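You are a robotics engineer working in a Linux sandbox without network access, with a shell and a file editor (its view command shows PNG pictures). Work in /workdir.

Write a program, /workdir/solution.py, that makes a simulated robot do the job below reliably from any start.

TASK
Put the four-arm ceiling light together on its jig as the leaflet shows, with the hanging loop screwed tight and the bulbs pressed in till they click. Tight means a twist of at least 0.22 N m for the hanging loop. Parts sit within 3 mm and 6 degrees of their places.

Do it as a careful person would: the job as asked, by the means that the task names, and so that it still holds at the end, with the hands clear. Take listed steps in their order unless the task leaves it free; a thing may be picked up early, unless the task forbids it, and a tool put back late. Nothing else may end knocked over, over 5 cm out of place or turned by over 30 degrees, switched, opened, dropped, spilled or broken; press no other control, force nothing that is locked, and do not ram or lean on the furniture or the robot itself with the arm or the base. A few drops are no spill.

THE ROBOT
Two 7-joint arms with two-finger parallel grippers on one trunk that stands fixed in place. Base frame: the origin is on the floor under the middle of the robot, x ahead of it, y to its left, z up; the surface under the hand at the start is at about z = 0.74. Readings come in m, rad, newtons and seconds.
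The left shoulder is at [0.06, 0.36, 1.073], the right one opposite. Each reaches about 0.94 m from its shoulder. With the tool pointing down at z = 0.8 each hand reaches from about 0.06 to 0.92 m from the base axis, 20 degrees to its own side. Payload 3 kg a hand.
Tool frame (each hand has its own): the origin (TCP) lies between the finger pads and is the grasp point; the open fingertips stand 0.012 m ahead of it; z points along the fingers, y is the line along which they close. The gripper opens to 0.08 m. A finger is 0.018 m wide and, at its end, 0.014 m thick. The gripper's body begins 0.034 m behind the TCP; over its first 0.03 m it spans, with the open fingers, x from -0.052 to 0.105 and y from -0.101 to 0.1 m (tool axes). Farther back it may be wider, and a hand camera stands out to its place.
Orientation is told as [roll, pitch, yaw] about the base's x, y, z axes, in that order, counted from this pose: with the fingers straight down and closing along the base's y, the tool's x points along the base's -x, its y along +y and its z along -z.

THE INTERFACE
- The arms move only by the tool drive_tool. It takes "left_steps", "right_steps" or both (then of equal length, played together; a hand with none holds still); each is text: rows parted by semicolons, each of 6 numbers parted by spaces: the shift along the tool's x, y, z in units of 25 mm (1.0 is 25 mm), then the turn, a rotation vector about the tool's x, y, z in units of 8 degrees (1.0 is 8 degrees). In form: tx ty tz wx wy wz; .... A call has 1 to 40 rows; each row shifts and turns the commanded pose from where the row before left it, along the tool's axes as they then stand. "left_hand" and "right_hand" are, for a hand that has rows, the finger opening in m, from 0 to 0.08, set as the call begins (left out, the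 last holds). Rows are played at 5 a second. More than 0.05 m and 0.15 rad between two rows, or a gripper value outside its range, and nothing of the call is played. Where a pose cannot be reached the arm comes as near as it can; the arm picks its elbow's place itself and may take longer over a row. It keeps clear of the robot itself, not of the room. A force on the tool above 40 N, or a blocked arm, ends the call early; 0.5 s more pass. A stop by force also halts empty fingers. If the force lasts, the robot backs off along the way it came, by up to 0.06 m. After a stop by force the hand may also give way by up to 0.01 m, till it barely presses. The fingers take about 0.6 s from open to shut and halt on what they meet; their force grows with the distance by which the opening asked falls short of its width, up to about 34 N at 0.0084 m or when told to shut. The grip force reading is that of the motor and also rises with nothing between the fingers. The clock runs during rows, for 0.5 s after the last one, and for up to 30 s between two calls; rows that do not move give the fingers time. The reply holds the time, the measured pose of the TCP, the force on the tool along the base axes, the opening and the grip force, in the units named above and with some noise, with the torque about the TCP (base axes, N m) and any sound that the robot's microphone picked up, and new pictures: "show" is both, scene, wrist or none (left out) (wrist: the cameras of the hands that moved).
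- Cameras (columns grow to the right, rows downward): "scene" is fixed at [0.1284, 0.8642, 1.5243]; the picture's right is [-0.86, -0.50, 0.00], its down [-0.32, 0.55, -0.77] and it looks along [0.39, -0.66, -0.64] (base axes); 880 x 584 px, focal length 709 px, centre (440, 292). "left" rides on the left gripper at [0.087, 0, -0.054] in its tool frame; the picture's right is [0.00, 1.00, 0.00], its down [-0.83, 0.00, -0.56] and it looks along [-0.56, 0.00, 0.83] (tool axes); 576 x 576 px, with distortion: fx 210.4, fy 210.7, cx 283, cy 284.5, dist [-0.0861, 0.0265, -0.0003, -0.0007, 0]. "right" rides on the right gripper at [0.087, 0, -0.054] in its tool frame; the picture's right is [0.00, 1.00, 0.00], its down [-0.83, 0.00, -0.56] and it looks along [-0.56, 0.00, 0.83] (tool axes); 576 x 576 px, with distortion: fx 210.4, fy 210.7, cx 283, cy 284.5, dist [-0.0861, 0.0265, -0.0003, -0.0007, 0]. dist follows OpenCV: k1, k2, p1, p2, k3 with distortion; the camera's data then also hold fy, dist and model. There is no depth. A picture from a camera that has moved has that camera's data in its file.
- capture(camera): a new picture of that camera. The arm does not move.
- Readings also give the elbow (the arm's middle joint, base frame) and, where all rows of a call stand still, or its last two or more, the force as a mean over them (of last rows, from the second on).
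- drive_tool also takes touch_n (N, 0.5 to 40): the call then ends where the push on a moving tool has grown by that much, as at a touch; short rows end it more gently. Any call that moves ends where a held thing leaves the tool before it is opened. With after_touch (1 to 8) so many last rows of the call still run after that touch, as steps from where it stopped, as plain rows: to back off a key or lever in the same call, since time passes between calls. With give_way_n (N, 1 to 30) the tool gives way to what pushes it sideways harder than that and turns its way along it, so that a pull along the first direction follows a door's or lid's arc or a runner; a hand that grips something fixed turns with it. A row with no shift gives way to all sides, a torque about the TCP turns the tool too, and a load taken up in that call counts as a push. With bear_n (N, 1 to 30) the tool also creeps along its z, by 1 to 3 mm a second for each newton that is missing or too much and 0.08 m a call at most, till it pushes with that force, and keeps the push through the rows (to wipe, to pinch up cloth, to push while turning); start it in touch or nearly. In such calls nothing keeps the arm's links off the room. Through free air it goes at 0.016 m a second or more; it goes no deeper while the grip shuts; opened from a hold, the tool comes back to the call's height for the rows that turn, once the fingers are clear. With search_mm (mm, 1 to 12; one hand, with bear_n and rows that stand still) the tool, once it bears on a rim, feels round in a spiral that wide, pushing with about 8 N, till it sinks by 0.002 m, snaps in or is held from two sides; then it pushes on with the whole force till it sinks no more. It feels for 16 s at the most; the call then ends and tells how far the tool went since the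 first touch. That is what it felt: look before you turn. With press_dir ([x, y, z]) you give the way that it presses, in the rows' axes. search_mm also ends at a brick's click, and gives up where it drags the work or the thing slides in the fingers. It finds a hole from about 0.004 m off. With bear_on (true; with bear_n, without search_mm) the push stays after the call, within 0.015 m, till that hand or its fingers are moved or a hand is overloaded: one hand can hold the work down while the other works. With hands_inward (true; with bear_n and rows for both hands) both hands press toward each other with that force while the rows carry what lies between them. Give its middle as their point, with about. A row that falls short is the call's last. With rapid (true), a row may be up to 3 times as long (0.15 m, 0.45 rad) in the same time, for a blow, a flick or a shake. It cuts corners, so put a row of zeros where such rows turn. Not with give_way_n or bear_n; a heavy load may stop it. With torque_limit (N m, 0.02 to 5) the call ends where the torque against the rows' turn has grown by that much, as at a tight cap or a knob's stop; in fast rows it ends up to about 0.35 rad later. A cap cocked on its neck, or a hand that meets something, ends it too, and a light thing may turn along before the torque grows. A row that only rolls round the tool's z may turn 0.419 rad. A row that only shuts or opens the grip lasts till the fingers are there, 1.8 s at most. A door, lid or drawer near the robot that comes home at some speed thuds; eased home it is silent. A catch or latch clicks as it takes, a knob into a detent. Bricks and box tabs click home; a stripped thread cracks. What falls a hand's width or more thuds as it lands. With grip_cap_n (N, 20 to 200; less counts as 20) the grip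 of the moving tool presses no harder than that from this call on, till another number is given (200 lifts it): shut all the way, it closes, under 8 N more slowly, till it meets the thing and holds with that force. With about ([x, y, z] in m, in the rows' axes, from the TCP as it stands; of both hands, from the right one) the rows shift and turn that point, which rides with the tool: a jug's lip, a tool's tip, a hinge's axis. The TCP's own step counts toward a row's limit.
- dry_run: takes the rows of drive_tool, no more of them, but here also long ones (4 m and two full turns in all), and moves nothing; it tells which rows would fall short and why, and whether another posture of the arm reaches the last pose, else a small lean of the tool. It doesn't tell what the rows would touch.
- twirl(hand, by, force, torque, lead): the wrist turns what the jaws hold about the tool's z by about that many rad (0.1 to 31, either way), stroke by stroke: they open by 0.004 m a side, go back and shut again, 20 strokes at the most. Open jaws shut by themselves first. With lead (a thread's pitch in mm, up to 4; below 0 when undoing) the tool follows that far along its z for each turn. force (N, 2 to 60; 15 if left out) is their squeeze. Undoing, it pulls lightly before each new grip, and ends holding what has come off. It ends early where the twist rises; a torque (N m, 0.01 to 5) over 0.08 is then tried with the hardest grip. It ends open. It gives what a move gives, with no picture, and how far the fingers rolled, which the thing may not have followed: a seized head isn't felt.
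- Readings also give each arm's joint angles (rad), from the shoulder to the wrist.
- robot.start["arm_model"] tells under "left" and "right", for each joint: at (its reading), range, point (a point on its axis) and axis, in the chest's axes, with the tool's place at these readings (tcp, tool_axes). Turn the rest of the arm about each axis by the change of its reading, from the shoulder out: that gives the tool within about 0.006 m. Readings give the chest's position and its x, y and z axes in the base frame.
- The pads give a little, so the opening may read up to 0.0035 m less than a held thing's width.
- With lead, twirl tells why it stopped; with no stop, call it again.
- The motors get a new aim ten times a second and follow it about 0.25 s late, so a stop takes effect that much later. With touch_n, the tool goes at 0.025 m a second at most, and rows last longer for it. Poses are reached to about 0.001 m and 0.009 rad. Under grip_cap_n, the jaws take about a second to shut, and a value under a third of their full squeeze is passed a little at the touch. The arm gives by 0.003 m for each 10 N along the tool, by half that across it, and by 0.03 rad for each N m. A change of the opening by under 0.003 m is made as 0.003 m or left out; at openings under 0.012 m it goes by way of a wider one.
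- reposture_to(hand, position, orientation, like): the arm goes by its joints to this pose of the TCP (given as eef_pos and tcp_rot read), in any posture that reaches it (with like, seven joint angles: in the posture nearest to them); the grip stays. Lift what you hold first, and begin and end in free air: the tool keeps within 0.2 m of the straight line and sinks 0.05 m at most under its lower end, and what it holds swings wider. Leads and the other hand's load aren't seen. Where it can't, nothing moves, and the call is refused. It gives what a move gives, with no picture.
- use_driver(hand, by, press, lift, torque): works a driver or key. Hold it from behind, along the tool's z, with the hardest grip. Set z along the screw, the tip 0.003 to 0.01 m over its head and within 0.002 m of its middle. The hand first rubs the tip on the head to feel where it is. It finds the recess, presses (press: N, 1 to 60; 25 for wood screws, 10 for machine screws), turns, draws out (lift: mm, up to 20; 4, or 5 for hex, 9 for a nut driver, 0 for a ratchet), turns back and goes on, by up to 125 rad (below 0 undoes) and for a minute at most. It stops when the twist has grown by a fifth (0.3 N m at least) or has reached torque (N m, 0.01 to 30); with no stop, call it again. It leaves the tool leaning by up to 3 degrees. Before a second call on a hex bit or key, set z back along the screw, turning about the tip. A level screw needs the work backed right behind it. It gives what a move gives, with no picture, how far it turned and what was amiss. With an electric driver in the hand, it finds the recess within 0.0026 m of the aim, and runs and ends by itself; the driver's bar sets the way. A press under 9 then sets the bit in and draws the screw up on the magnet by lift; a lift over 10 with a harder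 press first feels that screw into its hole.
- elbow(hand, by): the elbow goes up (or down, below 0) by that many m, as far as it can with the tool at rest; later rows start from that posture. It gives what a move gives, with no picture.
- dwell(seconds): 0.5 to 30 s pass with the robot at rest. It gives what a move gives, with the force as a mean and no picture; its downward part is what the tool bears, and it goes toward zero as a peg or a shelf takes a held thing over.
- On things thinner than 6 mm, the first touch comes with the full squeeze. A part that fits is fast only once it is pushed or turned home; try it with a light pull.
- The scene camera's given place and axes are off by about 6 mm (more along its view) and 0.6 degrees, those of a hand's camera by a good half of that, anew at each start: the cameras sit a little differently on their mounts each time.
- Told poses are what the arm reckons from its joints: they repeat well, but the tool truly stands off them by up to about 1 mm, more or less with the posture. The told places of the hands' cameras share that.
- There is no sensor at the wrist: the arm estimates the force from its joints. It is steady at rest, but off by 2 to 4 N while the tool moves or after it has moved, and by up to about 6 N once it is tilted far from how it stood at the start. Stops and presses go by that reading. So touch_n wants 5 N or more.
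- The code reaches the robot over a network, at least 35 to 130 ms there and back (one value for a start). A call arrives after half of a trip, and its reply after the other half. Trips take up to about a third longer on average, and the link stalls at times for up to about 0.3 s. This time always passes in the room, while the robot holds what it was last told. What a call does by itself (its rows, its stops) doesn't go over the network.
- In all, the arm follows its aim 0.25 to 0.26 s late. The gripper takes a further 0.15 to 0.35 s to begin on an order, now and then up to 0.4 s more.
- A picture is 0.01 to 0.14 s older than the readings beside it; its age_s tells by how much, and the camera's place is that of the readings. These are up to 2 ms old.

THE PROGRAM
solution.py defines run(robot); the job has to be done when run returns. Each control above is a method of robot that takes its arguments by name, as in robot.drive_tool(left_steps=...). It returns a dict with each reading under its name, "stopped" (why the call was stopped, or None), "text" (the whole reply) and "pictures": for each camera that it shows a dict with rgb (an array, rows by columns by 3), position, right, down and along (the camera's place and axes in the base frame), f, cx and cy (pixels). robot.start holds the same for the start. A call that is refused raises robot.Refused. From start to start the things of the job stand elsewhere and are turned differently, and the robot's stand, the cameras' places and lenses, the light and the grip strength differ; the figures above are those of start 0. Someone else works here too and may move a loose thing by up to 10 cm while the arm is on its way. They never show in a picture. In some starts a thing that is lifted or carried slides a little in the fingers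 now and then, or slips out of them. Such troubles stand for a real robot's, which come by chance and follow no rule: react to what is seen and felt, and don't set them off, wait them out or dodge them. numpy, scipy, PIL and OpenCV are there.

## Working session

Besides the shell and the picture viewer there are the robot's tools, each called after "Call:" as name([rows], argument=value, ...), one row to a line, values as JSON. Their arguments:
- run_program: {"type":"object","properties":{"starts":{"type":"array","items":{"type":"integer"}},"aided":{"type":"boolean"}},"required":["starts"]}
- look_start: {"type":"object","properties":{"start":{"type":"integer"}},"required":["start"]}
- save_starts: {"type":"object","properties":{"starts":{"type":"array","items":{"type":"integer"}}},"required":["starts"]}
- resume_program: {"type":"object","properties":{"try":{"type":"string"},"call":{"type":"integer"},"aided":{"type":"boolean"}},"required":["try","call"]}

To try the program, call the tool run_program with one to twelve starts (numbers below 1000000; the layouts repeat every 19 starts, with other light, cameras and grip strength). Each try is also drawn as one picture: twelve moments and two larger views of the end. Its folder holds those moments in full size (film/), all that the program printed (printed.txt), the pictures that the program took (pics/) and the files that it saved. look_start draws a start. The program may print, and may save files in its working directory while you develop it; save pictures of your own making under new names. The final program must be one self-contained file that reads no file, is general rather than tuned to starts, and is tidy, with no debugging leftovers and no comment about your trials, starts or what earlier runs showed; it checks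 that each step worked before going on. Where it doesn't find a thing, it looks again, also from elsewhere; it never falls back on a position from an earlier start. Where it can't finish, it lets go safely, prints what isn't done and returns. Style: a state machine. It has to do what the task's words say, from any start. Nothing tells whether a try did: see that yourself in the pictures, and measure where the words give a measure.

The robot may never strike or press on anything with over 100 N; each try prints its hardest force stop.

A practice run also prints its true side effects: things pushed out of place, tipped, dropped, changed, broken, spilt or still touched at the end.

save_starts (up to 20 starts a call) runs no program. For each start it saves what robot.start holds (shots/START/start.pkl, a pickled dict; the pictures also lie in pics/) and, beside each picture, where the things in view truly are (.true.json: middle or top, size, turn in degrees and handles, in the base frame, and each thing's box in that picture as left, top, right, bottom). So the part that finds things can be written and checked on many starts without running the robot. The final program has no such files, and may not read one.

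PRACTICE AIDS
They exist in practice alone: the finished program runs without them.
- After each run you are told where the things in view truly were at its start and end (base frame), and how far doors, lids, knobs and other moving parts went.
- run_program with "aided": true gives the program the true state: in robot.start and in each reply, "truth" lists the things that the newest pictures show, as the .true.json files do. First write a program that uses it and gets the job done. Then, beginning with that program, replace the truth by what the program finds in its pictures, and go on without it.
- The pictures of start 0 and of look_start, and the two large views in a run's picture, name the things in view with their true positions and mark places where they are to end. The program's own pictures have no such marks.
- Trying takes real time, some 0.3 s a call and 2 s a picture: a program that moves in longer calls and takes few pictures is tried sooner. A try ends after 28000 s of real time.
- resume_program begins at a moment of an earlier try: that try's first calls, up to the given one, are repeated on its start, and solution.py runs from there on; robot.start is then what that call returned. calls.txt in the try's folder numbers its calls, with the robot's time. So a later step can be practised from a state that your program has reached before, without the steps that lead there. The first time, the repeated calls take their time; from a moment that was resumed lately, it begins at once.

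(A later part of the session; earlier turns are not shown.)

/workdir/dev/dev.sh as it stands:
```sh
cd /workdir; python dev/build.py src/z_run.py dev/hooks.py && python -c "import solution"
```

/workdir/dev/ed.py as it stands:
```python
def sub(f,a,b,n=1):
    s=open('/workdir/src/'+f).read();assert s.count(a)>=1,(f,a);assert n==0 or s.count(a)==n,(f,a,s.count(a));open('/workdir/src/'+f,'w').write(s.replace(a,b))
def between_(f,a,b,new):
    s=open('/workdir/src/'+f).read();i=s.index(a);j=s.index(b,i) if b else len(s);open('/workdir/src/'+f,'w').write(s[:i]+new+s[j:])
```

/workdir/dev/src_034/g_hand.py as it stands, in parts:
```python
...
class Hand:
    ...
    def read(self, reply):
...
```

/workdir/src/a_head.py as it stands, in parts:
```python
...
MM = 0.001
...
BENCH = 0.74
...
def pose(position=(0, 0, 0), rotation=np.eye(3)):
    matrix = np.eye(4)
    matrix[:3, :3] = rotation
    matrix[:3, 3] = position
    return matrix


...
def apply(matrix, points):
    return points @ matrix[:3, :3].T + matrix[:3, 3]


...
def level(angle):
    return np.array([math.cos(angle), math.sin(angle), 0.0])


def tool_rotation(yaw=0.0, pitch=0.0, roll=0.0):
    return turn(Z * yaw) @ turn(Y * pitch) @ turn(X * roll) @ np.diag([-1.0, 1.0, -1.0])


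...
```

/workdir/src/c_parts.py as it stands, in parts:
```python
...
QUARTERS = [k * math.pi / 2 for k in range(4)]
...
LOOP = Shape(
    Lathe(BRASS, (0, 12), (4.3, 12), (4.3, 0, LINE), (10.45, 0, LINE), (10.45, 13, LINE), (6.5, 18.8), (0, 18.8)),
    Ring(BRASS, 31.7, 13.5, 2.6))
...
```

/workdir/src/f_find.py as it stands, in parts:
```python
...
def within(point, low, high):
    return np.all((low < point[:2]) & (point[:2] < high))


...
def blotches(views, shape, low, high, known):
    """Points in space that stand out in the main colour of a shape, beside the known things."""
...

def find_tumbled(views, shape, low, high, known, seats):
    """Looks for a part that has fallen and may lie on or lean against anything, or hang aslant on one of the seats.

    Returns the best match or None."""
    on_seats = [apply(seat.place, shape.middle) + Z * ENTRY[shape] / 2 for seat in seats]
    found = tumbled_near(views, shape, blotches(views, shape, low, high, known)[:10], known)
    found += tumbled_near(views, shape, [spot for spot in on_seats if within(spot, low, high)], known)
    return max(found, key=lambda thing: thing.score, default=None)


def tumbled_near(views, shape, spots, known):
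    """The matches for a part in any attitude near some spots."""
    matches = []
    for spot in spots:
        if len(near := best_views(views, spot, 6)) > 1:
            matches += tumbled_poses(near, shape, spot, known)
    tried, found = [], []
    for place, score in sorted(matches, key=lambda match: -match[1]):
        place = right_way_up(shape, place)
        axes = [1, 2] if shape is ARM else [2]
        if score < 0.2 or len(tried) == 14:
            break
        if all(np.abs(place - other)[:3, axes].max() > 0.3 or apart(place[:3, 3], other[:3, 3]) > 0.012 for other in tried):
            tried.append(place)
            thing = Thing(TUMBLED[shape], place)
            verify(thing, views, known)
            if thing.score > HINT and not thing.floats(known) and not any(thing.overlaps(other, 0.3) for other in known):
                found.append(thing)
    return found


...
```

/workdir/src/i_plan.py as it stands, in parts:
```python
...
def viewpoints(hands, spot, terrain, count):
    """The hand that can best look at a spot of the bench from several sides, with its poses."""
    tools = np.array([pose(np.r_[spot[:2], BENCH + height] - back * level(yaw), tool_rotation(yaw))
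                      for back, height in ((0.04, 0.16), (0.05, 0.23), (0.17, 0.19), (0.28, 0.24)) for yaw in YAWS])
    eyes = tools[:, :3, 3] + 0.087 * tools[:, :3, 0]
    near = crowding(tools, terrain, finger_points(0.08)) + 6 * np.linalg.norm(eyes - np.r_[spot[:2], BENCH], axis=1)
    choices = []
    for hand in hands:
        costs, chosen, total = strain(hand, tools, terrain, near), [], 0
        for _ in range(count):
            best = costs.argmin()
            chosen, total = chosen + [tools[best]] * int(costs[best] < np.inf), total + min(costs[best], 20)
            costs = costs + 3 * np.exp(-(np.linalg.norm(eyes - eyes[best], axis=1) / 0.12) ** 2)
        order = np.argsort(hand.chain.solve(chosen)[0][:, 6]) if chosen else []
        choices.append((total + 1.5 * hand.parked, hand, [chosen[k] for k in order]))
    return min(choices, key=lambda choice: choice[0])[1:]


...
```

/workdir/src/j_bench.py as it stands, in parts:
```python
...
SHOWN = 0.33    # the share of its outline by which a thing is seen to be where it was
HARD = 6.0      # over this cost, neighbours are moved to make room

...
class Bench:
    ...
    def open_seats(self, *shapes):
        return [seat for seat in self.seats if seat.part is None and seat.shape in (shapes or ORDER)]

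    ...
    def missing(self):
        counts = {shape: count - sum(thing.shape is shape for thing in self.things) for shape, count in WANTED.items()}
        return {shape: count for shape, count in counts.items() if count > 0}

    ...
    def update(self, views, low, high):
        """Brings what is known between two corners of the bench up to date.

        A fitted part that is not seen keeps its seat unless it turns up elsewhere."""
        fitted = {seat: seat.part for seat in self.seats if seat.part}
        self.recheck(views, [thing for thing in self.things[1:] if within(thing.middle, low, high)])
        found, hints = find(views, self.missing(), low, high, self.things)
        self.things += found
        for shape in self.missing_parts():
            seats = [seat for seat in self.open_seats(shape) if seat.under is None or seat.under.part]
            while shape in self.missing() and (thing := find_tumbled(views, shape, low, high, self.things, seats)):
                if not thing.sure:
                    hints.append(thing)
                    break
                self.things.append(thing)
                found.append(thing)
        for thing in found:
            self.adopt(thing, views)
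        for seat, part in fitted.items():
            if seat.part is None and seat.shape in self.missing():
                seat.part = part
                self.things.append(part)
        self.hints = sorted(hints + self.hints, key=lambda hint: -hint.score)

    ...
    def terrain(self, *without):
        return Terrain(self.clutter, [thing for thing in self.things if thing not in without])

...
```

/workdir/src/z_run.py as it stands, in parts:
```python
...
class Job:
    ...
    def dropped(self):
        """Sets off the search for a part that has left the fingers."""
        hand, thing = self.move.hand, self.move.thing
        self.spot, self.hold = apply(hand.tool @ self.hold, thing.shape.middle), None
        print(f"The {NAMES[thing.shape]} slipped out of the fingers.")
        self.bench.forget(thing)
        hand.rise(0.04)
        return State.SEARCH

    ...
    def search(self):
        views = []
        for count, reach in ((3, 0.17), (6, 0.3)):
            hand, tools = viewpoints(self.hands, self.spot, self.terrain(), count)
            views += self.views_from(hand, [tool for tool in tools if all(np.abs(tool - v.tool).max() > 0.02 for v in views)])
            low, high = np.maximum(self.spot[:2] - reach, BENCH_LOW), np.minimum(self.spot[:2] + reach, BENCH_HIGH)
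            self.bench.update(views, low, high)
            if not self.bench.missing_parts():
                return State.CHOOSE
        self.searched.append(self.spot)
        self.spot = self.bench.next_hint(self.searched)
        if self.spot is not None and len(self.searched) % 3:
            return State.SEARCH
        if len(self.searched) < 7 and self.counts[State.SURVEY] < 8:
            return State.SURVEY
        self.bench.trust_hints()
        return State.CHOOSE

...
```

```bash
cd /workdir; cat > /tmp/e.py <<'E'
exec(open('/workdir/dev/ed.py').read())
between_('f_find.py','def find_tumbled(','def tumbled_near(','''def find_tumbled(views, shape, low, high, known, perches):
    """Looks for a part that has fallen and may lie on or lean against anything, or hang aslant at one of the perches.

    Returns the best match or None."""
    found = tumbled_near(views, shape, blotches(views, shape, low, high, known)[:10], known)
    found += tumbled_near(views, shape, [spot for spot in perches if within(spot, low, high)], known)
    return max(found, key=lambda thing: thing.score, default=None)


''')
sub('j_bench.py','''            seats = [seat for seat in self.open_seats(shape) if seat.under is None or seat.under.part]
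            while shape in self.missing() and (thing := find_tumbled(views, shape, low, high, self.things, seats)):
''','''            perches = apply(self.loop_seat.place, LOOP.middle + PERCHES) if shape is LOOP else []
            while shape in self.missing() and (thing := find_tumbled(views, shape, low, high, self.things, perches)):
''')
sub('j_bench.py','''HARD = 6.0 ''','''PERCHES = np.array([level(angle) * 8 * MM for angle in QUARTERS])    # where a loop may hang aslant on the rod
HARD = 6.0 ''')
s=open('/workdir/src/j_bench.py').read()
l=[x for x in s.split('\n') if x.startswith('PERCHES')][0]+'\n'
h=[x for x in s.split('\n') if x.startswith('HARD')][0]+'\n'
open('/workdir/src/j_bench.py','w').write(s.replace(l+h,h+l))
sub('i_plan.py','''    """The hand that can best look at a spot of the bench from several sides, with its poses."""
    tools = np.array([pose(np.r_[spot[:2], BENCH + height] - back * level(yaw), tool_rotation(yaw))
''','''    """The hand that can best look at a spot from several sides, with its poses."""
    spot = np.r_[spot[:2], max(BENCH, spot[2] - 0.1)]
    tools = np.array([pose(spot + Z * height - back * level(yaw), tool_rotation(yaw))
''')
sub('i_plan.py','eyes - np.r_[spot[:2], BENCH], axis=1)','eyes - spot, axis=1)')
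sub('z_run.py','''        for count, reach in ((3, 0.17), (6, 0.3)):
            hand, tools = viewpoints(self.hands, self.spot, self.terrain(), count)
''','''        for spot, count, reach in ((self.spot, 3, 0.17), (np.r_[self.spot[:2], BENCH], 6, 0.3)):
            hand, tools = viewpoints(self.hands, spot, self.terrain(), count)
''')
sub('z_run.py','''        self.spot, self.hold = apply(hand.tool @ self.hold, thing.shape.middle), None
''','''        self.spot, self.hold = np.r_[apply(hand.tool @ self.hold, thing.shape.middle)[:2], BENCH], None
''')
E
python /tmp/e.py; echo 036_start84 > dev/resume.txt; sh dev/dev.sh; ls runs/036_start84/ck | grep ^34
```

```text
2742 lines
344_1174.0.ck
347_1178.3.ck
```

Call:
resume_program(try="036_start84", call=347, aided=true)

```text
start 84: the program ran to its end; ended at 2655 s after 485 calls; force stops 0; side effects: none; picture: runs/041_start84/film.png
truly, at the start (base frame, m): light arm middle [0.612, 0.243, 0.777], turned -22.0 degrees; glass dish middle [0.583, -0.095, 0.747], turned -5.0 degrees; candle tube middle [0.645, -0.025, 0.76], turned 150.0 degrees; light arm middle [0.782, 0.289, 0.777], turned -138.0 degrees; glass dish middle [0.665, -0.413, 0.747], turned 91.0 degrees; candle tube middle [0.587, -0.415, 0.76], turned 19.0 degrees; light arm middle [0.617, 0.367, 0.777], turned -119.0 degrees; glass dish middle [0.77, -0.054, 0.747], turned 99.0 degrees; candle tube middle [0.777, 0.114, 0.76], turned -104.0 degrees; light arm middle [0.558, 0.026, 0.777], turned 117.0 degrees; glass dish middle [0.65, -0.187, 0.747], turned -85.0 degrees; candle tube middle [0.747, -0.252, 0.76], turned -82.0 degrees; brass column middle [0.924, 0.409, 0.783], turned -39.0 degrees; candle bulb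 middle [0.492, -0.233, 0.752], turned -71.0 degrees; candle bulb middle [0.892, -0.385, 0.752], turned 103.0 degrees; candle bulb middle [0.815, -0.267, 0.752], turned 56.0 degrees
truly, at the end (base frame, m): light arm middle [0.801, 0.08, 0.812], turned 44.0 degrees; glass dish middle [0.833, 0.111, 0.811], turned -65.0 degrees; candle tube middle [0.67, 0.113, 0.829], turned 44.0 degrees; light arm middle [0.701, 0.08, 0.812], turned 134.0 degrees; glass dish middle [0.671, 0.112, 0.811], turned -135.0 degrees; candle tube middle [0.669, -0.051, 0.829], turned -56.0 degrees; light arm middle [0.7, -0.02, 0.812], turned -135.0 degrees; glass dish middle [0.67, -0.051, 0.811], turned 12.0 degrees; candle tube middle [0.833, 0.11, 0.829], turned 119.0 degrees; light arm middle [0.8, -0.02, 0.812], turned -44.0 degrees; glass dish middle [0.832, -0.05, 0.811], turned 126.0 degrees; candle tube middle [0.832, -0.05, 0.829], turned -23.0 degrees; brass column middle [0.75, 0.03, 0.841], turned -38.0 degrees; candle bulb middle [0.669, -0.051, 0.868], turned -93.0 degrees; candle bulb middle [0.832, 0.111, 0.868], turned 90.0 degrees; candle bulb middle [0.67, 0.112, 0.868], turned 60.0 degrees
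The candle tube slipped out of the fingers.
The light is put together.
```

```bash
cd /workdir; python dev/sum.py 041_start84 -v | head -14
```

```text
== 041_start84 20 moves 6 aside 4 snaps [ 832   2655] END real 1468 cpu 77 mem 175
     347 searc SEARCH
     353 searc tumbled LOOP 3 (array([751, 20, 912]), np.float64(0.56), '') cpu 13
     353 choos MOVE right LOOP [751 20 912] cost 0.8 along 40 aside 0 skew 0 pitch -20 open 20 yaw 73 -> SEAT [750 31 890] cpu 0.2
     460 choos MOVE right DISH [ 740 -120 747] cost 0.7 along 17 aside 0 skew 0 pitch 0 open 71 yaw 90 -> SEAT [668 -50 804 ] cpu 0.6
     479 choos MOVE right DISH [ 664 -412 747] cost 0.6 along 17 aside 0 skew 0 pitch 0 open 71 yaw -30 -> SEAT [668 112 804 ] cpu 0.4
     488 inser hold True sup 0.41 moved [-0.5 0.9 -0.4] [-0.4 -0.4 0. ] ERR [-1.2 0.3 0.6] tilt 0.7/1
     495 choos MOVE left DISH [583 -93 747] cost 0.9 along 17 aside 0 skew 0 pitch 20 open 71 yaw -105 -> SEAT [831 112 804 ] cpu 0.3
     517 choos MOVE right DISH [ 650 -186 747] cost 0.9 along 17 aside 0 skew 0 pitch 20 open 71 yaw -45 -> SEAT [831 -50 804 ] cpu 0.5
     531 inser hold True sup 0.41 moved [-1. 0.3 -0.8] [-0.1 -0.6 -0. ] ERR [0.3 0.1 0.6] tilt 0.8/0
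     538 choos MOVE right TUBE [ 587 -414 760] cost 0.5 along 34 aside 0 skew 0 pitch 20 open 38 yaw 0 -> SEAT [668 -50 808 ] cpu 0.7
     554 choos MOVE right TUBE [481 160 760] cost 0.4 along 34 aside 0 skew 0 pitch 0 open 38 yaw -30 -> SEAT [668 112 808 ] cpu 0.7
     570 choos MOVE right TUBE [ 747 -251 760] cost 0.5 along 34 aside 0 skew 0 pitch 20 open 38 yaw -30 -> SEAT [831 -50 808 ] cpu 0.6
     578 carry ! ['stopped in row 14 (right hand): the held thing left the tool
```

```bash
cd /workdir; sed -n 120,137p dev/hooks.py; cp -r src dev/src_041; echo 'dict(ARM=.25,COLUMN=.4,LOOP=.5,DISH=.25,TUBE=.25,BULB=.25,seed=42,early=.85)' > dev/faults.txt; sh dev/dev.sh
```

```text
        DEV['rolled']=job.move;rng=DEV.setdefault('rng',np.random.default_rng(int(abs(job.bench.jig.place[:2,3].sum())*1e6)+FAULT.get('seed',0)))
        name=SN[job.move.thing.shape];n=DEV.setdefault('drops',collections.Counter())
        poses=stepped([h.aim,*path],stride,swing)
        if rng.random()<FAULT.get(name,0) and n[name]<2 and len(poses)>8:
            n[name]+=1;m=rng.integers(2,min(len(poses)-4,16 if rng.random()<FAULT.get("early",.75) else 999))
            if not _drive(h,poses[1:m],stride=0.023,swing=0.135):return False
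            _drive(h,poses[m:m+3],stride=0.023,swing=0.135,opening=h.width+0.02)
            _drive(h,[],rest=2);_drive(h,[],rest=3,opening=0)
            log('PRINT injected drop',name,h.tool[:3,3]*1e3)
            h.stopped='the held thing left the tool';return False
    return _drive(h,path,stride,swing,**k)
Hand.drive=drive
_push=Job.push_for_click
def push(j,hand,seat):
    if FAULT.get('nopress') and j.hold is not None and j.counts[State.PRESS]%2:
        seat.fast=hand.heard_click;log('PRINT injected no press',seat.fast);return
    _push(j,hand,seat);log('    click',seat.fast,hand.force)
Job.push_for_click=push
2742 lines
```

Call:
run_program(starts=[96,97,98,99,100,101,102,103,104,105,106,107], aided=true)

```text
start 96: the program ran to its end; ended at 2461 s after 790 calls; force stops 0; side effects: none; picture: runs/042_start96/film.png
truly, at the start (base frame, m): light arm middle [0.659, 0.405, 0.777], turned -70.0 degrees; glass dish middle [0.874, -0.3, 0.747], turned 152.0 degrees; candle tube middle [0.525, -0.041, 0.76], turned -148.0 degrees; light arm middle [0.493, 0.126, 0.777], turned 60.0 degrees; glass dish middle [0.61, 0.012, 0.747], turned -150.0 degrees; candle tube middle [0.634, -0.076, 0.76], turned 45.0 degrees; light arm middle [0.808, 0.076, 0.777], turned 87.0 degrees; glass dish middle [0.694, -0.074, 0.747], turned -88.0 degrees; candle tube middle [0.821, -0.46, 0.76], turned 125.0 degrees; light arm middle [0.63, 0.135, 0.777], turned 137.0 degrees; glass dish middle [0.48, -0.314, 0.747], turned -100.0 degrees; candle tube middle [0.525, -0.158, 0.76], turned -66.0 degrees; brass column middle [0.892, 0.288, 0.783], turned 174.0 degrees; candle bulb middle [0.567, -0.421, 0.752], turned -165.0 degrees; candle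 bulb middle [0.665, -0.179, 0.752], turned 72.0 degrees; candle bulb middle [0.57, -0.233, 0.752], turned -58.0 degrees
truly, at the end (base frame, m): light arm middle [0.75, 0.08, 0.812], turned 45.0 degrees; glass dish middle [0.78, -0.052, 0.811], turned 122.0 degrees; candle tube middle [0.78, -0.053, 0.829], turned 61.0 degrees; light arm middle [0.651, 0.081, 0.812], turned 134.0 degrees; glass dish middle [0.621, 0.113, 0.811], turned -76.0 degrees; candle tube middle [0.782, 0.111, 0.829], turned -105.0 degrees; light arm middle [0.749, -0.021, 0.812], turned -47.0 degrees; glass dish middle [0.782, 0.112, 0.811], turned 32.0 degrees; candle tube middle [0.621, 0.112, 0.829], turned -27.0 degrees; light arm middle [0.65, -0.019, 0.812], turned -135.0 degrees; glass dish middle [0.619, -0.05, 0.811], turned -176.0 degrees; candle tube middle [0.619, -0.05, 0.829], turned 174.0 degrees; brass column middle [0.701, 0.03, 0.841], turned 80.0 degrees; candle bulb middle [0.619, -0.05, 0.868], turned -75.0 degrees; candle bulb middle [0.779, -0.053, 0.868], turned -123.0 degrees; candle bulb middle [0.62, 0.112, 0.868], turned 129.0 degrees
The arm slipped out of the fingers.
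The arm slipped out of the fingers.
The arm slipped out of the fingers.
The column slipped out of the fingers.
The hanging loop slipped out of the fingers.
The hanging loop slipped out of the fingers.
The dish slipped out of the fingers.
The bulb slipped out of the fingers.
The bulb slipped out of the fingers.
The light is put together.

start 97: the program ran to its end; ended at 2052 s after 683 calls; force stops 0; side effects: none; picture: runs/042_start97/film.png
truly, at the start (base frame, m): light arm middle [0.647, 0.257, 0.777], turned -155.0 degrees; glass dish middle [0.797, 0.106, 0.747], turned 92.0 degrees; candle tube middle [0.671, -0.303, 0.76], turned 104.0 degrees; light arm middle [0.452, 0.267, 0.777], turned 32.0 degrees; glass dish middle [0.482, -0.11, 0.747], turned -171.0 degrees; candle tube middle [0.687, 0.024, 0.76], turned -44.0 degrees; light arm middle [0.542, 0.585, 0.777], turned -24.0 degrees; glass dish middle [0.604, -0.316, 0.747], turned 80.0 degrees; candle tube middle [0.755, -0.339, 0.76], turned -112.0 degrees; light arm middle [0.588, 0.348, 0.777], turned 0.0 degrees; glass dish middle [0.848, -0.395, 0.747], turned 48.0 degrees; candle tube middle [0.65, -0.246, 0.76], turned -179.0 degrees; brass column middle [0.747, 0.559, 0.783], turned -154.0 degrees; candle bulb middle [0.563, 0.117, 0.752], turned -134.0 degrees; candle bulb middle [0.913, -0.165, 0.752], turned 177.0 degrees; candle bulb middle [0.762, -0.187, 0.753], turned 60.0 degrees
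truly, at the end (base frame, m): light arm middle [0.75, 0.08, 0.812], turned -45.0 degrees; glass dish middle [0.782, 0.21, 0.811], turned 90.0 degrees; candle tube middle [0.619, 0.212, 0.829], turned -137.0 degrees; light arm middle [0.65, 0.18, 0.812], turned 135.0 degrees; glass dish middle [0.619, 0.049, 0.811], turned -155.0 degrees; candle tube middle [0.782, 0.048, 0.829], turned -167.0 degrees; light arm middle [0.65, 0.08, 0.812], turned -135.0 degrees; glass dish middle [0.62, 0.212, 0.811], turned -11.0 degrees; candle tube middle [0.619, 0.05, 0.829], turned -111.0 degrees; light arm middle [0.751, 0.18, 0.812], turned 44.0 degrees; glass dish middle [0.781, 0.049, 0.811], turned 34.0 degrees; candle tube middle [0.782, 0.211, 0.829], turned -89.0 degrees; brass column middle [0.7, 0.13, 0.841], turned 166.0 degrees; candle bulb middle [0.781, 0.049, 0.868], turned -135.0 degrees; candle bulb middle [0.782, 0.211, 0.868], turned 87.0 degrees; candle bulb middle [0.619, 0.212, 0.868], turned 179.0 degrees
The candle tube slipped out of the fingers.
The arm slipped out of the fingers.
The column slipped out of the fingers.
The column slipped out of the fingers.
The dish slipped out of the fingers.
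The candle tube slipped out of the fingers.
The bulb slipped out of the fingers.
The light is put together.

start 98: the program ran to its end; ended at 2783 s after 893 calls; force stops 0; side effects: none; picture: runs/042_start98/film.png
truly, at the start (base frame, m): light arm middle [0.499, -0.058, 0.777], turned 139.0 degrees; glass dish middle [0.562, -0.365, 0.747], turned -36.0 degrees; candle tube middle [0.715, -0.133, 0.76], turned -35.0 degrees; light arm middle [0.555, 0.067, 0.777], turned -141.0 degrees; glass dish middle [0.524, -0.477, 0.747], turned 60.0 degrees; candle tube middle [0.693, -0.211, 0.76], turned 98.0 degrees; light arm middle [0.69, 0.037, 0.777], turned 177.0 degrees; glass dish middle [0.895, -0.506, 0.747], turned -167.0 degrees; candle tube middle [0.579, -0.152, 0.76], turned 140.0 degrees; light arm middle [0.589, 0.252, 0.777], turned -56.0 degrees; glass dish middle [0.622, -0.239, 0.747], turned -93.0 degrees; candle tube middle [0.652, -0.594, 0.76], turned 167.0 degrees; brass column middle [0.874, 0.329, 0.783], turned 153.0 degrees; candle bulb middle [0.603, -0.479, 0.752], turned -33.0 degrees; candle bulb middle [0.806, -0.434, 0.752], turned -78.0 degrees; candle bulb middle [0.663, -0.344, 0.752], turned 51.0 degrees
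truly, at the end (base frame, m): light arm middle [0.7, -0.07, 0.812], turned 45.0 degrees; glass dish middle [0.731, -0.038, 0.811], turned -174.0 degrees; candle tube middle [0.732, -0.039, 0.829], turned -49.0 degrees; light arm middle [0.6, -0.069, 0.812], turned 135.0 degrees; glass dish middle [0.569, -0.037, 0.811], turned 165.0 degrees; candle tube middle [0.73, -0.202, 0.829], turned 9.0 degrees; light arm middle [0.7, -0.171, 0.812], turned -46.0 degrees; glass dish middle [0.731, -0.203, 0.811], turned 13.0 degrees; candle tube middle [0.567, -0.2, 0.829], turned -178.0 degrees; light arm middle [0.599, -0.169, 0.812], turned -136.0 degrees; glass dish middle [0.567, -0.2, 0.811], turned 121.0 degrees; candle tube middle [0.57, -0.038, 0.829], turned 167.0 degrees; brass column middle [0.65, -0.12, 0.841], turned 102.0 degrees; candle bulb middle [0.731, -0.039, 0.868], turned 48.0 degrees; candle bulb middle [0.568, -0.199, 0.868], turned -76.0 degrees; candle bulb middle [0.73, -0.202, 0.868], turned 178.0 degrees
The arm slipped out of the fingers.
The column slipped out of the fingers.
The column slipped out of the fingers.
The hanging loop slipped out of the fingers.
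The dish slipped out of the fingers.
The dish slipped out of the fingers.
The dish slipped out of the fingers.
The candle tube slipped out of the fingers.
The candle tube slipped out of the fingers.
The bulb slipped out of the fingers.
The bulb slipped out of the fingers.
The light is put together.

start 99: the program ran to its end; ended at 3682 s after 949 calls; force stops 0; side effects: none; picture: runs/042_start99/film.png
truly, at the start (base frame, m): light arm middle [0.45, 0.267, 0.777], turned 76.0 degrees; glass dish middle [0.65, 0.012, 0.747], turned 80.0 degrees; candle tube middle [0.548, -0.079, 0.76], turned 21.0 degrees; light arm middle [0.828, 0.45, 0.777], turned -157.0 degrees; glass dish middle [0.571, -0.189, 0.747], turned -97.0 degrees; candle tube middle [0.867, -0.208, 0.76], turned -95.0 degrees; light arm middle [0.597, 0.394, 0.777], turned -172.0 degrees; glass dish middle [0.482, 0.086, 0.747], turned 58.0 degrees; candle tube middle [0.718, -0.025, 0.76], turned 168.0 degrees; light arm middle [0.589, 0.514, 0.777], turned 105.0 degrees; glass dish middle [0.675, -0.092, 0.747], turned 74.0 degrees; candle tube middle [0.817, -0.378, 0.76], turned 77.0 degrees; brass column middle [0.402, 0.486, 0.783], turned 96.0 degrees; candle bulb middle [0.485, -0.08, 0.752], turned 158.0 degrees; candle bulb middle [0.478, -0.213, 0.752], turned -81.0 degrees; candle bulb middle [0.427, -0.138, 0.752], turned 67.0 degrees
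truly, at the end (base frame, m): light arm middle [0.6, 0.18, 0.812], turned 135.0 degrees; glass dish middle [0.569, 0.213, 0.811], turned -111.0 degrees; candle tube middle [0.731, 0.047, 0.829], turned -9.0 degrees; light arm middle [0.7, 0.079, 0.812], turned -46.0 degrees; glass dish middle [0.568, 0.049, 0.811], turned -157.0 degrees; candle tube middle [0.57, 0.212, 0.829], turned -154.0 degrees; light arm middle [0.599, 0.08, 0.812], turned -135.0 degrees; glass dish middle [0.731, 0.047, 0.811], turned 87.0 degrees; candle tube middle [0.569, 0.05, 0.829], turned -147.0 degrees; light arm middle [0.7, 0.18, 0.812], turned 45.0 degrees; glass dish middle [0.732, 0.21, 0.811], turned -103.0 degrees; candle tube middle [0.747, -0.286, 0.774], turned 86.0 degrees; brass column middle [0.65, 0.129, 0.841], turned 14.0 degrees; candle bulb middle [0.485, -0.08, 0.752], turned 158.0 degrees; candle bulb middle [0.478, -0.213, 0.752], turned -81.0 degrees; candle bulb middle [0.427, -0.138, 0.752], turned 67.0 degrees
The arm slipped out of the fingers.
The hanging loop slipped out of the fingers.
The dish slipped out of the fingers.
The dish slipped out of the fingers.
The candle tube slipped out of the fingers.
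Not done: 1 x candle tube not fitted; 4 x bulb not fitted.

start 100: the program ran to its end; ended at 2155 s after 681 calls; force stops 0; side effects: none; picture: runs/042_start100/film.png
truly, at the start (base frame, m): light arm middle [0.428, 0.058, 0.777], turned 73.0 degrees; glass dish middle [0.536, -0.15, 0.747], turned -113.0 degrees; candle tube middle [0.474, -0.237, 0.76], turned -47.0 degrees; light arm middle [0.642, 0.022, 0.777], turned -113.0 degrees; glass dish middle [0.591, -0.461, 0.747], turned -49.0 degrees; candle tube middle [0.528, 0.059, 0.76], turned 52.0 degrees; light arm middle [0.693, 0.336, 0.777], turned -95.0 degrees; glass dish middle [0.86, -0.437, 0.747], turned 14.0 degrees; candle tube middle [0.681, -0.24, 0.76], turned -46.0 degrees; light arm middle [0.686, 0.151, 0.777], turned -59.0 degrees; glass dish middle [0.456, -0.431, 0.747], turned -39.0 degrees; candle tube middle [0.585, -0.258, 0.76], turned -116.0 degrees; brass column middle [0.873, 0.252, 0.783], turned 38.0 degrees; candle bulb middle [0.829, -0.525, 0.752], turned -109.0 degrees; candle bulb middle [0.787, -0.425, 0.752], turned 170.0 degrees; candle bulb middle [0.69, -0.349, 0.752], turned -78.0 degrees
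truly, at the end (base frame, m): light arm middle [0.6, -0.069, 0.812], turned 135.0 degrees; glass dish middle [0.569, -0.2, 0.811], turned 98.0 degrees; candle tube middle [0.567, -0.2, 0.829], turned 148.0 degrees; light arm middle [0.701, -0.07, 0.812], turned 45.0 degrees; glass dish middle [0.569, -0.037, 0.811], turned 29.0 degrees; candle tube middle [0.57, -0.038, 0.829], turned -58.0 degrees; light arm middle [0.599, -0.17, 0.812], turned -136.0 degrees; glass dish middle [0.73, -0.203, 0.811], turned 119.0 degrees; candle tube middle [0.731, -0.202, 0.829], turned -18.0 degrees; light arm middle [0.699, -0.17, 0.812], turned -46.0 degrees; glass dish middle [0.732, -0.038, 0.811], turned -38.0 degrees; candle tube middle [0.732, -0.039, 0.829], turned 64.0 degrees; brass column middle [0.65, -0.12, 0.841], turned -72.0 degrees; candle bulb middle [0.569, -0.038, 0.868], turned 45.0 degrees; candle bulb middle [0.73, -0.202, 0.868], turned -135.0 degrees; candle bulb middle [0.568, -0.2, 0.868], turned -75.0 degrees
The candle tube slipped out of the fingers.
The arm slipped out of the fingers.
The column slipped out of the fingers.
The column slipped out of the fingers.
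The dish slipped out of the fingers.
The candle tube slipped out of the fingers.
The light is put together.

start 101: the program ran to its end; ended at 2510 s after 800 calls; force stops 0; side effects: none; picture: runs/042_start101/film.png
truly, at the start (base frame, m): light arm middle [0.533, 0.514, 0.777], turned -33.0 degrees; glass dish middle [0.587, -0.252, 0.747], turned -112.0 degrees; candle tube middle [0.562, -0.126, 0.76], turned -157.0 degrees; light arm middle [0.46, 0.17, 0.777], turned 79.0 degrees; glass dish middle [0.353, -0.092, 0.747], turned -128.0 degrees; candle tube middle [0.843, -0.135, 0.76], turned 46.0 degrees; light arm middle [0.662, 0.358, 0.777], turned 167.0 degrees; glass dish middle [0.686, -0.067, 0.747], turned 99.0 degrees; candle tube middle [0.706, -0.293, 0.76], turned 115.0 degrees; light arm middle [0.539, 0.622, 0.777], turned -27.0 degrees; glass dish middle [0.925, -0.224, 0.747], turned -165.0 degrees; candle tube middle [0.509, -0.194, 0.76], turned 125.0 degrees; brass column middle [0.748, 0.562, 0.783], turned -47.0 degrees; candle bulb middle [0.652, 0.085, 0.752], turned 24.0 degrees; candle bulb middle [0.616, -0.026, 0.752], turned 3.0 degrees; candle bulb middle [0.386, 0.106, 0.752], turned 105.0 degrees
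truly, at the end (base frame, m): light arm middle [0.6, 0.231, 0.812], turned 135.0 degrees; glass dish middle [0.732, 0.261, 0.811], turned 98.0 degrees; candle tube middle [0.569, 0.263, 0.829], turned -7.0 degrees; light arm middle [0.6, 0.131, 0.812], turned -135.0 degrees; glass dish middle [0.568, 0.1, 0.811], turned -143.0 degrees; candle tube middle [0.73, 0.098, 0.829], turned -29.0 degrees; light arm middle [0.7, 0.129, 0.812], turned -46.0 degrees; glass dish middle [0.731, 0.097, 0.811], turned 85.0 degrees; candle tube middle [0.732, 0.26, 0.829], turned 105.0 degrees; light arm middle [0.701, 0.23, 0.812], turned 45.0 degrees; glass dish middle [0.569, 0.263, 0.811], turned -179.0 degrees; candle tube middle [0.568, 0.1, 0.829], turned 51.0 degrees; brass column middle [0.65, 0.18, 0.841], turned -79.0 degrees; candle bulb middle [0.568, 0.1, 0.868], turned 163.0 degrees; candle bulb middle [0.732, 0.261, 0.868], turned 148.0 degrees; candle bulb middle [0.57, 0.262, 0.868], turned 45.0 degrees
The arm slipped out of the fingers.
The hanging loop slipped out of the fingers.
The hanging loop slipped out of the fingers.
The candle tube slipped out of the fingers.
The bulb slipped out of the fingers.
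The bulb slipped out of the fingers.
The light is put together.

start 102: the program ran to its end; ended at 2321 s after 732 calls; force stops 0; side effects: none; picture: runs/042_start102/film.png
truly, at the start (base frame, m): light arm middle [0.879, 0.335, 0.777], turned -29.0 degrees; glass dish middle [0.601, -0.169, 0.747], turned 112.0 degrees; candle tube middle [0.604, -0.241, 0.76], turned 82.0 degrees; light arm middle [0.664, 0.167, 0.777], turned -30.0 degrees; glass dish middle [0.566, -0.386, 0.747], turned 66.0 degrees; candle tube middle [0.817, -0.349, 0.76], turned 35.0 degrees; light arm middle [0.499, 0.055, 0.777], turned 27.0 degrees; glass dish middle [0.646, 0.057, 0.747], turned 130.0 degrees; candle tube middle [0.726, -0.2, 0.76], turned 8.0 degrees; light arm middle [0.485, 0.242, 0.777], turned 68.0 degrees; glass dish middle [0.4, -0.107, 0.747], turned 125.0 degrees; candle tube middle [0.541, -0.058, 0.76], turned -111.0 degrees; brass column middle [0.702, 0.43, 0.783], turned -99.0 degrees; candle bulb middle [0.38, -0.275, 0.752], turned -62.0 degrees; candle bulb middle [0.901, -0.431, 0.752], turned 13.0 degrees; candle bulb middle [0.641, -0.5, 0.752], turned -2.0 degrees
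truly, at the end (base frame, m): light arm middle [0.6, -0.07, 0.812], turned -135.0 degrees; glass dish middle [0.731, -0.101, 0.811], turned 22.0 degrees; candle tube middle [0.57, 0.062, 0.829], turned 83.0 degrees; light arm middle [0.6, 0.031, 0.812], turned 134.0 degrees; glass dish middle [0.57, 0.063, 0.811], turned 156.0 degrees; candle tube middle [0.568, -0.1, 0.829], turned -160.0 degrees; light arm middle [0.701, 0.029, 0.812], turned 44.0 degrees; glass dish middle [0.568, -0.1, 0.811], turned 134.0 degrees; candle tube middle [0.73, -0.101, 0.829], turned 98.0 degrees; light arm middle [0.699, -0.071, 0.812], turned -46.0 degrees; glass dish middle [0.732, 0.059, 0.811], turned 147.0 degrees; candle tube middle [0.732, 0.06, 0.829], turned 129.0 degrees; brass column middle [0.65, -0.02, 0.841], turned -141.0 degrees; candle bulb middle [0.569, -0.101, 0.868], turned -28.0 degrees; candle bulb middle [0.57, 0.062, 0.868], turned 44.0 degrees; candle bulb middle [0.73, -0.102, 0.868], turned -123.0 degrees
The dish slipped out of the fingers.
The arm slipped out of the fingers.
The hanging loop slipped out of the fingers.
The dish slipped out of the fingers.
The bulb slipped out of the fingers.
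The bulb slipped out of the fingers.
The light is put together.

start 103: the program ran to its end; ended at 2189 s after 734 calls; force stops 0; side effects: none; picture: runs/042_start103/film.png
truly, at the start (base frame, m): light arm middle [0.612, 0.243, 0.777], turned -22.0 degrees; glass dish middle [0.583, -0.095, 0.747], turned -5.0 degrees; candle tube middle [0.645, -0.025, 0.76], turned 150.0 degrees; light arm middle [0.782, 0.289, 0.777], turned -138.0 degrees; glass dish middle [0.665, -0.413, 0.747], turned 91.0 degrees; candle tube middle [0.587, -0.415, 0.76], turned 19.0 degrees; light arm middle [0.617, 0.367, 0.777], turned -119.0 degrees; glass dish middle [0.77, -0.054, 0.747], turned 99.0 degrees; candle tube middle [0.777, 0.114, 0.76], turned -104.0 degrees; light arm middle [0.558, 0.026, 0.777], turned 117.0 degrees; glass dish middle [0.65, -0.187, 0.747], turned -85.0 degrees; candle tube middle [0.747, -0.252, 0.76], turned -82.0 degrees; brass column middle [0.924, 0.409, 0.783], turned -39.0 degrees; candle bulb middle [0.492, -0.233, 0.752], turned -71.0 degrees; candle bulb middle [0.892, -0.385, 0.752], turned 103.0 degrees; candle bulb middle [0.815, -0.267, 0.752], turned 56.0 degrees
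truly, at the end (base frame, m): light arm middle [0.801, 0.079, 0.812], turned 44.0 degrees; glass dish middle [0.832, 0.109, 0.811], turned -66.0 degrees; candle tube middle [0.669, -0.05, 0.829], turned 75.0 degrees; light arm middle [0.8, -0.021, 0.812], turned -45.0 degrees; glass dish middle [0.67, 0.113, 0.811], turned -150.0 degrees; candle tube middle [0.67, 0.113, 0.829], turned -177.0 degrees; light arm middle [0.699, -0.019, 0.812], turned -136.0 degrees; glass dish middle [0.668, -0.051, 0.811], turned 115.0 degrees; candle tube middle [0.832, 0.11, 0.829], turned -149.0 degrees; light arm middle [0.701, 0.081, 0.812], turned 134.0 degrees; glass dish middle [0.832, -0.051, 0.811], turned -164.0 degrees; candle tube middle [0.831, -0.051, 0.829], turned 129.0 degrees; brass column middle [0.751, 0.03, 0.841], turned 5.0 degrees; candle bulb middle [0.668, -0.05, 0.868], turned -46.0 degrees; candle bulb middle [0.832, 0.11, 0.868], turned 89.0 degrees; candle bulb middle [0.831, -0.052, 0.868], turned -136.0 degrees
The arm slipped out of the fingers.
The arm slipped out of the fingers.
The column slipped out of the fingers.
The hanging loop slipped out of the fingers.
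The dish slipped out of the fingers.
The bulb slipped out of the fingers.
The bulb slipped out of the fingers.
The light is put together.

start 104: the program ran to its end; ended at 2260 s after 753 calls; force stops 0; side effects: none; picture: runs/042_start104/film.png
truly, at the start (base frame, m): light arm middle [0.401, 0.179, 0.777], turned 161.0 degrees; glass dish middle [0.598, -0.28, 0.747], turned 137.0 degrees; candle tube middle [0.756, -0.129, 0.76], turned 24.0 degrees; light arm middle [0.564, 0.296, 0.777], turned 63.0 degrees; glass dish middle [0.884, -0.317, 0.747], turned -174.0 degrees; candle tube middle [0.598, 0.069, 0.76], turned -78.0 degrees; light arm middle [0.646, 0.255, 0.777], turned 76.0 degrees; glass dish middle [0.699, -0.253, 0.747], turned 83.0 degrees; candle tube middle [0.515, 0.091, 0.76], turned 142.0 degrees; light arm middle [0.849, 0.313, 0.777], turned 20.0 degrees; glass dish middle [0.412, -0.222, 0.747], turned -146.0 degrees; candle tube middle [0.467, -0.051, 0.76], turned -28.0 degrees; brass column middle [0.668, 0.077, 0.783], turned 86.0 degrees; candle bulb middle [0.812, -0.317, 0.752], turned -26.0 degrees; candle bulb middle [0.62, -0.383, 0.752], turned 153.0 degrees; candle bulb middle [0.486, -0.408, 0.752], turned 18.0 degrees
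truly, at the end (base frame, m): light arm middle [0.599, -0.069, 0.812], turned -136.0 degrees; glass dish middle [0.731, -0.102, 0.811], turned 153.0 degrees; candle tube middle [0.571, 0.062, 0.829], turned -52.0 degrees; light arm middle [0.701, 0.03, 0.812], turned 44.0 degrees; glass dish middle [0.732, 0.061, 0.811], turned 161.0 degrees; candle tube middle [0.731, -0.102, 0.829], turned 162.0 degrees; light arm middle [0.601, 0.031, 0.812], turned 134.0 degrees; glass dish middle [0.568, -0.1, 0.811], turned -70.0 degrees; candle tube middle [0.568, -0.1, 0.829], turned -70.0 degrees; light arm middle [0.7, -0.07, 0.812], turned -46.0 degrees; glass dish middle [0.571, 0.063, 0.811], turned -42.0 degrees; candle tube middle [0.732, 0.06, 0.829], turned 130.0 degrees; brass column middle [0.65, -0.02, 0.841], turned -96.0 degrees; candle bulb middle [0.568, -0.1, 0.868], turned -76.0 degrees; candle bulb middle [0.732, 0.06, 0.868], turned 75.0 degrees; candle bulb middle [0.57, 0.063, 0.868], turned 45.0 degrees
The bulb slipped out of the fingers.
The arm slipped out of the fingers.
The dish slipped out of the fingers.
The dish slipped out of the fingers.
The candle tube slipped out of the fingers.
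The candle tube slipped out of the fingers.
The bulb slipped out of the fingers.
The light is put together.

start 105: the program ran to its end; ended at 2388 s after 782 calls; force stops 0; side effects: none; picture: runs/042_start105/film.png
truly, at the start (base frame, m): light arm middle [0.715, 0.354, 0.777], turned -177.0 degrees; glass dish middle [0.599, -0.037, 0.747], turned -167.0 degrees; candle tube middle [0.771, -0.274, 0.76], turned 55.0 degrees; light arm middle [0.6, 0.06, 0.777], turned -12.0 degrees; glass dish middle [0.932, -0.382, 0.747], turned 28.0 degrees; candle tube middle [0.598, -0.337, 0.76], turned 125.0 degrees; light arm middle [0.778, 0.135, 0.777], turned 91.0 degrees; glass dish middle [0.511, -0.521, 0.747], turned -35.0 degrees; candle tube middle [0.662, -0.243, 0.76], turned 55.0 degrees; light arm middle [0.696, 0.206, 0.777], turned 88.0 degrees; glass dish middle [0.518, -0.163, 0.747], turned 73.0 degrees; candle tube middle [0.595, -0.172, 0.76], turned -89.0 degrees; brass column middle [0.575, 0.276, 0.783], turned 6.0 degrees; candle bulb middle [0.494, -0.265, 0.752], turned -54.0 degrees; candle bulb middle [0.535, -0.394, 0.752], turned 161.0 degrees; candle bulb middle [0.585, -0.267, 0.752], turned -136.0 degrees
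truly, at the end (base frame, m): light arm middle [0.651, -0.019, 0.812], turned 134.0 degrees; glass dish middle [0.781, -0.151, 0.811], turned -90.0 degrees; candle tube middle [0.619, -0.15, 0.829], turned -153.0 degrees; light arm middle [0.751, -0.02, 0.812], turned 44.0 degrees; glass dish middle [0.783, 0.011, 0.811], turned 103.0 degrees; candle tube middle [0.782, 0.01, 0.829], turned -30.0 degrees; light arm middle [0.65, -0.119, 0.812], turned -135.0 degrees; glass dish middle [0.62, 0.013, 0.811], turned 69.0 degrees; candle tube middle [0.782, -0.151, 0.829], turned -108.0 degrees; light arm middle [0.75, -0.12, 0.812], turned -45.0 degrees; glass dish middle [0.619, -0.15, 0.811], turned -61.0 degrees; candle tube middle [0.62, 0.012, 0.829], turned 45.0 degrees; brass column middle [0.7, -0.07, 0.841], turned -129.0 degrees; candle bulb middle [0.619, -0.15, 0.868], turned -89.0 degrees; candle bulb middle [0.781, -0.151, 0.868], turned -135.0 degrees; candle bulb middle [0.62, 0.012, 0.868], turned 90.0 degrees
The arm slipped out of the fingers.
The arm slipped out of the fingers.
The hanging loop slipped out of the fingers.
The hanging loop slipped out of the fingers.
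The candle tube slipped out of the fingers.
The bulb slipped out of the fingers.
The bulb slipped out of the fingers.
The light is put together.

start 106: the program ran to its end; ended at 2414 s after 686 calls; force stops 0; side effects: none; picture: runs/042_start106/film.png
truly, at the start (base frame, m): light arm middle [0.738, 0.386, 0.777], turned -128.0 degrees; glass dish middle [0.522, 0.085, 0.747], turned -65.0 degrees; candle tube middle [0.563, -0.34, 0.76], turned -67.0 degrees; light arm middle [0.471, 0.187, 0.777], turned -15.0 degrees; glass dish middle [0.631, -0.202, 0.747], turned 159.0 degrees; candle tube middle [0.734, -0.19, 0.76], turned -66.0 degrees; light arm middle [0.638, 0.41, 0.777], turned -85.0 degrees; glass dish middle [0.538, -0.06, 0.747], turned -12.0 degrees; candle tube middle [0.622, -0.334, 0.76], turned 75.0 degrees; light arm middle [0.946, 0.213, 0.777], turned 178.0 degrees; glass dish middle [0.642, -0.103, 0.747], turned 170.0 degrees; candle tube middle [0.511, -0.364, 0.76], turned -78.0 degrees; brass column middle [0.657, 0.228, 0.783], turned 64.0 degrees; candle bulb middle [0.447, -0.139, 0.752], turned 175.0 degrees; candle bulb middle [0.555, -0.187, 0.752], turned 6.0 degrees; candle bulb middle [0.659, -0.483, 0.752], turned -133.0 degrees
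truly, at the end (base frame, m): light arm middle [0.7, 0.03, 0.812], turned 45.0 degrees; glass dish middle [0.569, -0.1, 0.811], turned 96.0 degrees; candle tube middle [0.597, -0.294, 0.752], turned -126.0 degrees; light arm middle [0.7, -0.07, 0.812], turned -45.0 degrees; glass dish middle [0.61, 0.045, 0.767], turned -87.0 degrees; candle tube middle [0.734, -0.19, 0.76], turned -66.0 degrees; light arm middle [0.6, -0.07, 0.812], turned -135.0 degrees; glass dish middle [0.731, 0.062, 0.811], turned 120.0 degrees; candle tube middle [0.622, -0.334, 0.76], turned 75.0 degrees; light arm middle [0.6, 0.03, 0.812], turned 136.0 degrees; glass dish middle [0.732, -0.101, 0.811], turned -119.0 degrees; candle tube middle [0.568, 0.061, 0.825], turned 13.0 degrees; brass column middle [0.65, -0.02, 0.841], turned 19.0 degrees; candle bulb middle [0.447, -0.139, 0.752], turned 175.0 degrees; candle bulb middle [0.555, -0.187, 0.752], turned 6.0 degrees; candle bulb middle [0.659, -0.483, 0.752], turned -133.0 degrees
The arm slipped out of the fingers.
The dish slipped out of the fingers.
The dish slipped out of the fingers.
The candle tube slipped out of the fingers.
The candle tube is not seen on its seat.
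Not done: 1 x dish not fitted; 4 x candle tube not fitted; 4 x bulb not fitted.

start 107: the program ran to its end; ended at 2290 s after 742 calls; force stops 0; side effects: none; picture: runs/042_start107/film.png
truly, at the start (base frame, m): light arm middle [0.543, 0.133, 0.777], turned -101.0 degrees; glass dish middle [0.741, 0.004, 0.747], turned 75.0 degrees; candle tube middle [0.538, -0.079, 0.76], turned 67.0 degrees; light arm middle [0.468, -0.006, 0.777], turned 65.0 degrees; glass dish middle [0.461, -0.159, 0.747], turned 68.0 degrees; candle tube middle [0.599, -0.233, 0.76], turned 130.0 degrees; light arm middle [0.714, 0.277, 0.777], turned 52.0 degrees; glass dish middle [0.713, -0.152, 0.747], turned 7.0 degrees; candle tube middle [0.645, -0.332, 0.76], turned -95.0 degrees; light arm middle [0.602, 0.331, 0.777], turned 133.0 degrees; glass dish middle [0.844, -0.468, 0.747], turned 123.0 degrees; candle tube middle [0.584, -0.309, 0.76], turned 88.0 degrees; brass column middle [0.738, 0.44, 0.783], turned -35.0 degrees; candle bulb middle [0.515, -0.248, 0.752], turned -58.0 degrees; candle bulb middle [0.503, -0.364, 0.752], turned -45.0 degrees; candle bulb middle [0.842, -0.332, 0.752], turned -27.0 degrees
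truly, at the end (base frame, m): light arm middle [0.7, -0.07, 0.812], turned -46.0 degrees; glass dish middle [0.733, 0.061, 0.811], turned -35.0 degrees; candle tube middle [0.732, 0.06, 0.829], turned -150.0 degrees; light arm middle [0.6, 0.03, 0.812], turned 135.0 degrees; glass dish middle [0.57, 0.061, 0.811], turned 98.0 degrees; candle tube middle [0.731, -0.102, 0.829], turned 160.0 degrees; light arm middle [0.6, -0.07, 0.812], turned -135.0 degrees; glass dish middle [0.569, -0.101, 0.811], turned -64.0 degrees; candle tube middle [0.57, 0.061, 0.829], turned -46.0 degrees; light arm middle [0.701, 0.03, 0.812], turned 44.0 degrees; glass dish middle [0.731, -0.102, 0.811], turned -11.0 degrees; candle tube middle [0.569, -0.101, 0.829], turned -138.0 degrees; brass column middle [0.65, -0.02, 0.841], turned -67.0 degrees; candle bulb middle [0.569, -0.101, 0.868], turned -76.0 degrees; candle bulb middle [0.569, 0.061, 0.868], turned 45.0 degrees; candle bulb middle [0.731, -0.102, 0.868], turned -137.0 degrees
The dish slipped out of the fingers.
The candle tube slipped out of the fingers.
The arm slipped out of the fingers.
The arm slipped out of the fingers.
The hanging loop slipped out of the fingers.
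The dish slipped out of the fingers.
The bulb slipped out of the fingers.
The bulb slipped out of the fingers.
The light is put together.
```

```bash
cd /workdir; python dev/sum.py 042_start99 -v | tail -22 | cut -c1-170; python dev/sum.py 042_start106 -v | tail -34 | cut -c1-170
```

```text
     768 searc tumbled TUBE 6 None cpu 7
     768 searc missing {'TUBE': 1} cal 2 cpu 21
     768 searc SEARCH
     774 searc tumbled TUBE 3 (array([794, 167, 753]), np.float64(0.39), 'ERR [ 63 120 -75] tilt 82/0') cpu 6
     781 searc tumbled TUBE 6 (array([786, 234, 754]), np.float64(0.34), 'ERR [ 55 187 -74] tilt 92/0') cpu 8
     781 searc missing {'TUBE': 1} cal 2 cpu 27
     781 surve SURVEY
     821 surve tumbled TUBE 16 (array([ 823, -581, 749]), np.float64(0.39), 'ERR [ 76 -295 -24] tilt 86/0') cpu 8
     821 surve missing {'TUBE': 1} cal 2 cpu 21
     821 searc SEARCH
     830 searc tumbled TUBE 3 (array([776, 242, 762]), np.float64(0.4), 'ERR [ 45 195 -66] tilt 22/0') cpu 6
     838 searc tumbled TUBE 6 (array([794, -46, 752]), np.float64(0.34), 'ERR [ 63 -93 -76] tilt 86/0') cpu 6
     838 searc missing {'TUBE': 1} cal 2 cpu 24
     838 searc SEARCH
     844 searc tumbled TUBE 3 None cpu 4
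     861 searc tumbled TUBE 9 (array([782, 238, 759]), np.float64(0.33), 'ERR [ 51 192 -69] tilt 57/0') cpu 9
     861 searc missing {'TUBE': 1} cal 2 cpu 23
     861 surve SURVEY
     902 surve tumbled TUBE 16 (array([ 821, -588, 752]), np.float64(0.41), 'ERR [ 74 -303 -21] tilt 87/0') cpu 8
     942 surve tumbled TUBE 32 (array([ 822, -588, 751]), np.float64(0.41), 'ERR [ 75 -302 -22] tilt 87/0') cpu 12
     942 surve missing {'TUBE': 1} cal 2 cpu 51
     949 finis Not done: 1 x candle tube not fitted; 4 x bulb not fitted.
     430 choos MOVE right TUBE [ 562 -339 760] cost 1.0 along 34 aside 0 skew 0 pitch -20 open 38 yaw -195 -> SEAT [ 567 -101 808 ] cpu 0.7
     444 carry injected drop TUBE [ 576 -254 813]
     452 searc found TUBE [ 597 -293 751 ] 0.75 ERR [ 0.3 0.5 -1. ] tilt 89/90
     452 choos MOVE right TUBE [ 510 -363 760] cost 0.5 along 34 aside 0 skew 0 pitch 20 open 38 yaw 0 -> SEAT [567 61 808 ] cpu 0.5
     468 relea The candle tube is not seen on its seat.
     468 searc SEARCH
     474 searc tumbled DISH 3 (array([612 , 49, 764]), np.float64(0.54), 'ERR [ 2.1 4.3 -2.2] tilt 112/70') cpu 7
     474 searc tumbled TUBE 3 None cpu 4
     482 searc tumbled TUBE 6 (array([826 , 44, 751]), np.float64(0.33), 'ERR [ 92 234 -8.4] tilt 88/0') cpu 5
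     482 searc missing {'TUBE': 1} cal 2 cpu 25
     482 searc SEARCH
     489 searc tumbled TUBE 3 (array([825, 46 , 753 ]), np.float64(0.37), 'ERR [ 91 235 -7. ] tilt 87/0') cpu 4
     508 searc tumbled TUBE 9 (array([826, 46 , 750]), np.float64(0.36), 'ERR [ 92 236 -9.2] tilt 84/0') cpu 4
     508 searc missing {'TUBE': 1} cal 2 cpu 15
     508 surve SURVEY
     549 surve tumbled TUBE 16 (array([ 822, -729, 751]), np.float64(0.42), 'ERR [ 200 -395 -8.6] tilt 91/0') cpu 6
     549 surve missing {'TUBE': 1} cal 2 cpu 16
     549 searc SEARCH
     556 searc tumbled TUBE 3 None cpu 4
     562 searc found TUBE [ 702 -800 750] 0.49 ERR [ 80 -466 -9.7] tilt 85/0
     562 surve SURVEY
     602 surve tumbled TUBE 16 (array([ 819, -731, 752]), np.float64(0.4), 'ERR [ 197 -397 -7.5] tilt 101/0') cpu 9
     602 surve missing {'TUBE': 1} cal 2 cpu 22
     602 searc SEARCH
     613 searc tumbled TUBE 3 (array([ 750, -673, 908]), np.float64(0.37), 'ERR [ 128 -339 148] tilt 26/0') cpu 4
     622 searc tumbled TUBE 6 (array([ 824, -738, 751]), np.float64(0.43), 'ERR [ 202 -405 -8.4] tilt 91/0') cpu 5
     622 searc missing {'TUBE': 1} cal 2 cpu 15
     622 surve SURVEY
     661 surve tumbled TUBE 16 (array([823, 44 , 754]), np.float64(0.36), 'ERR [ 89 234 -5.6] tilt 74/0') cpu 8
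     661 surve missing {'TUBE': 1} cal 2 cpu 21
     661 searc SEARCH
     671 searc tumbled TUBE 3 None cpu 4
     678 searc tumbled TUBE 6 (array([ 833, -715, 749]), np.float64(0.47), 'ERR [ 211 -381 -10] tilt 87/0') cpu 6
     686 finis Not done: 1 x dish not fitted; 4 x candle tube not fitted; 4 x bulb not fitted.
```

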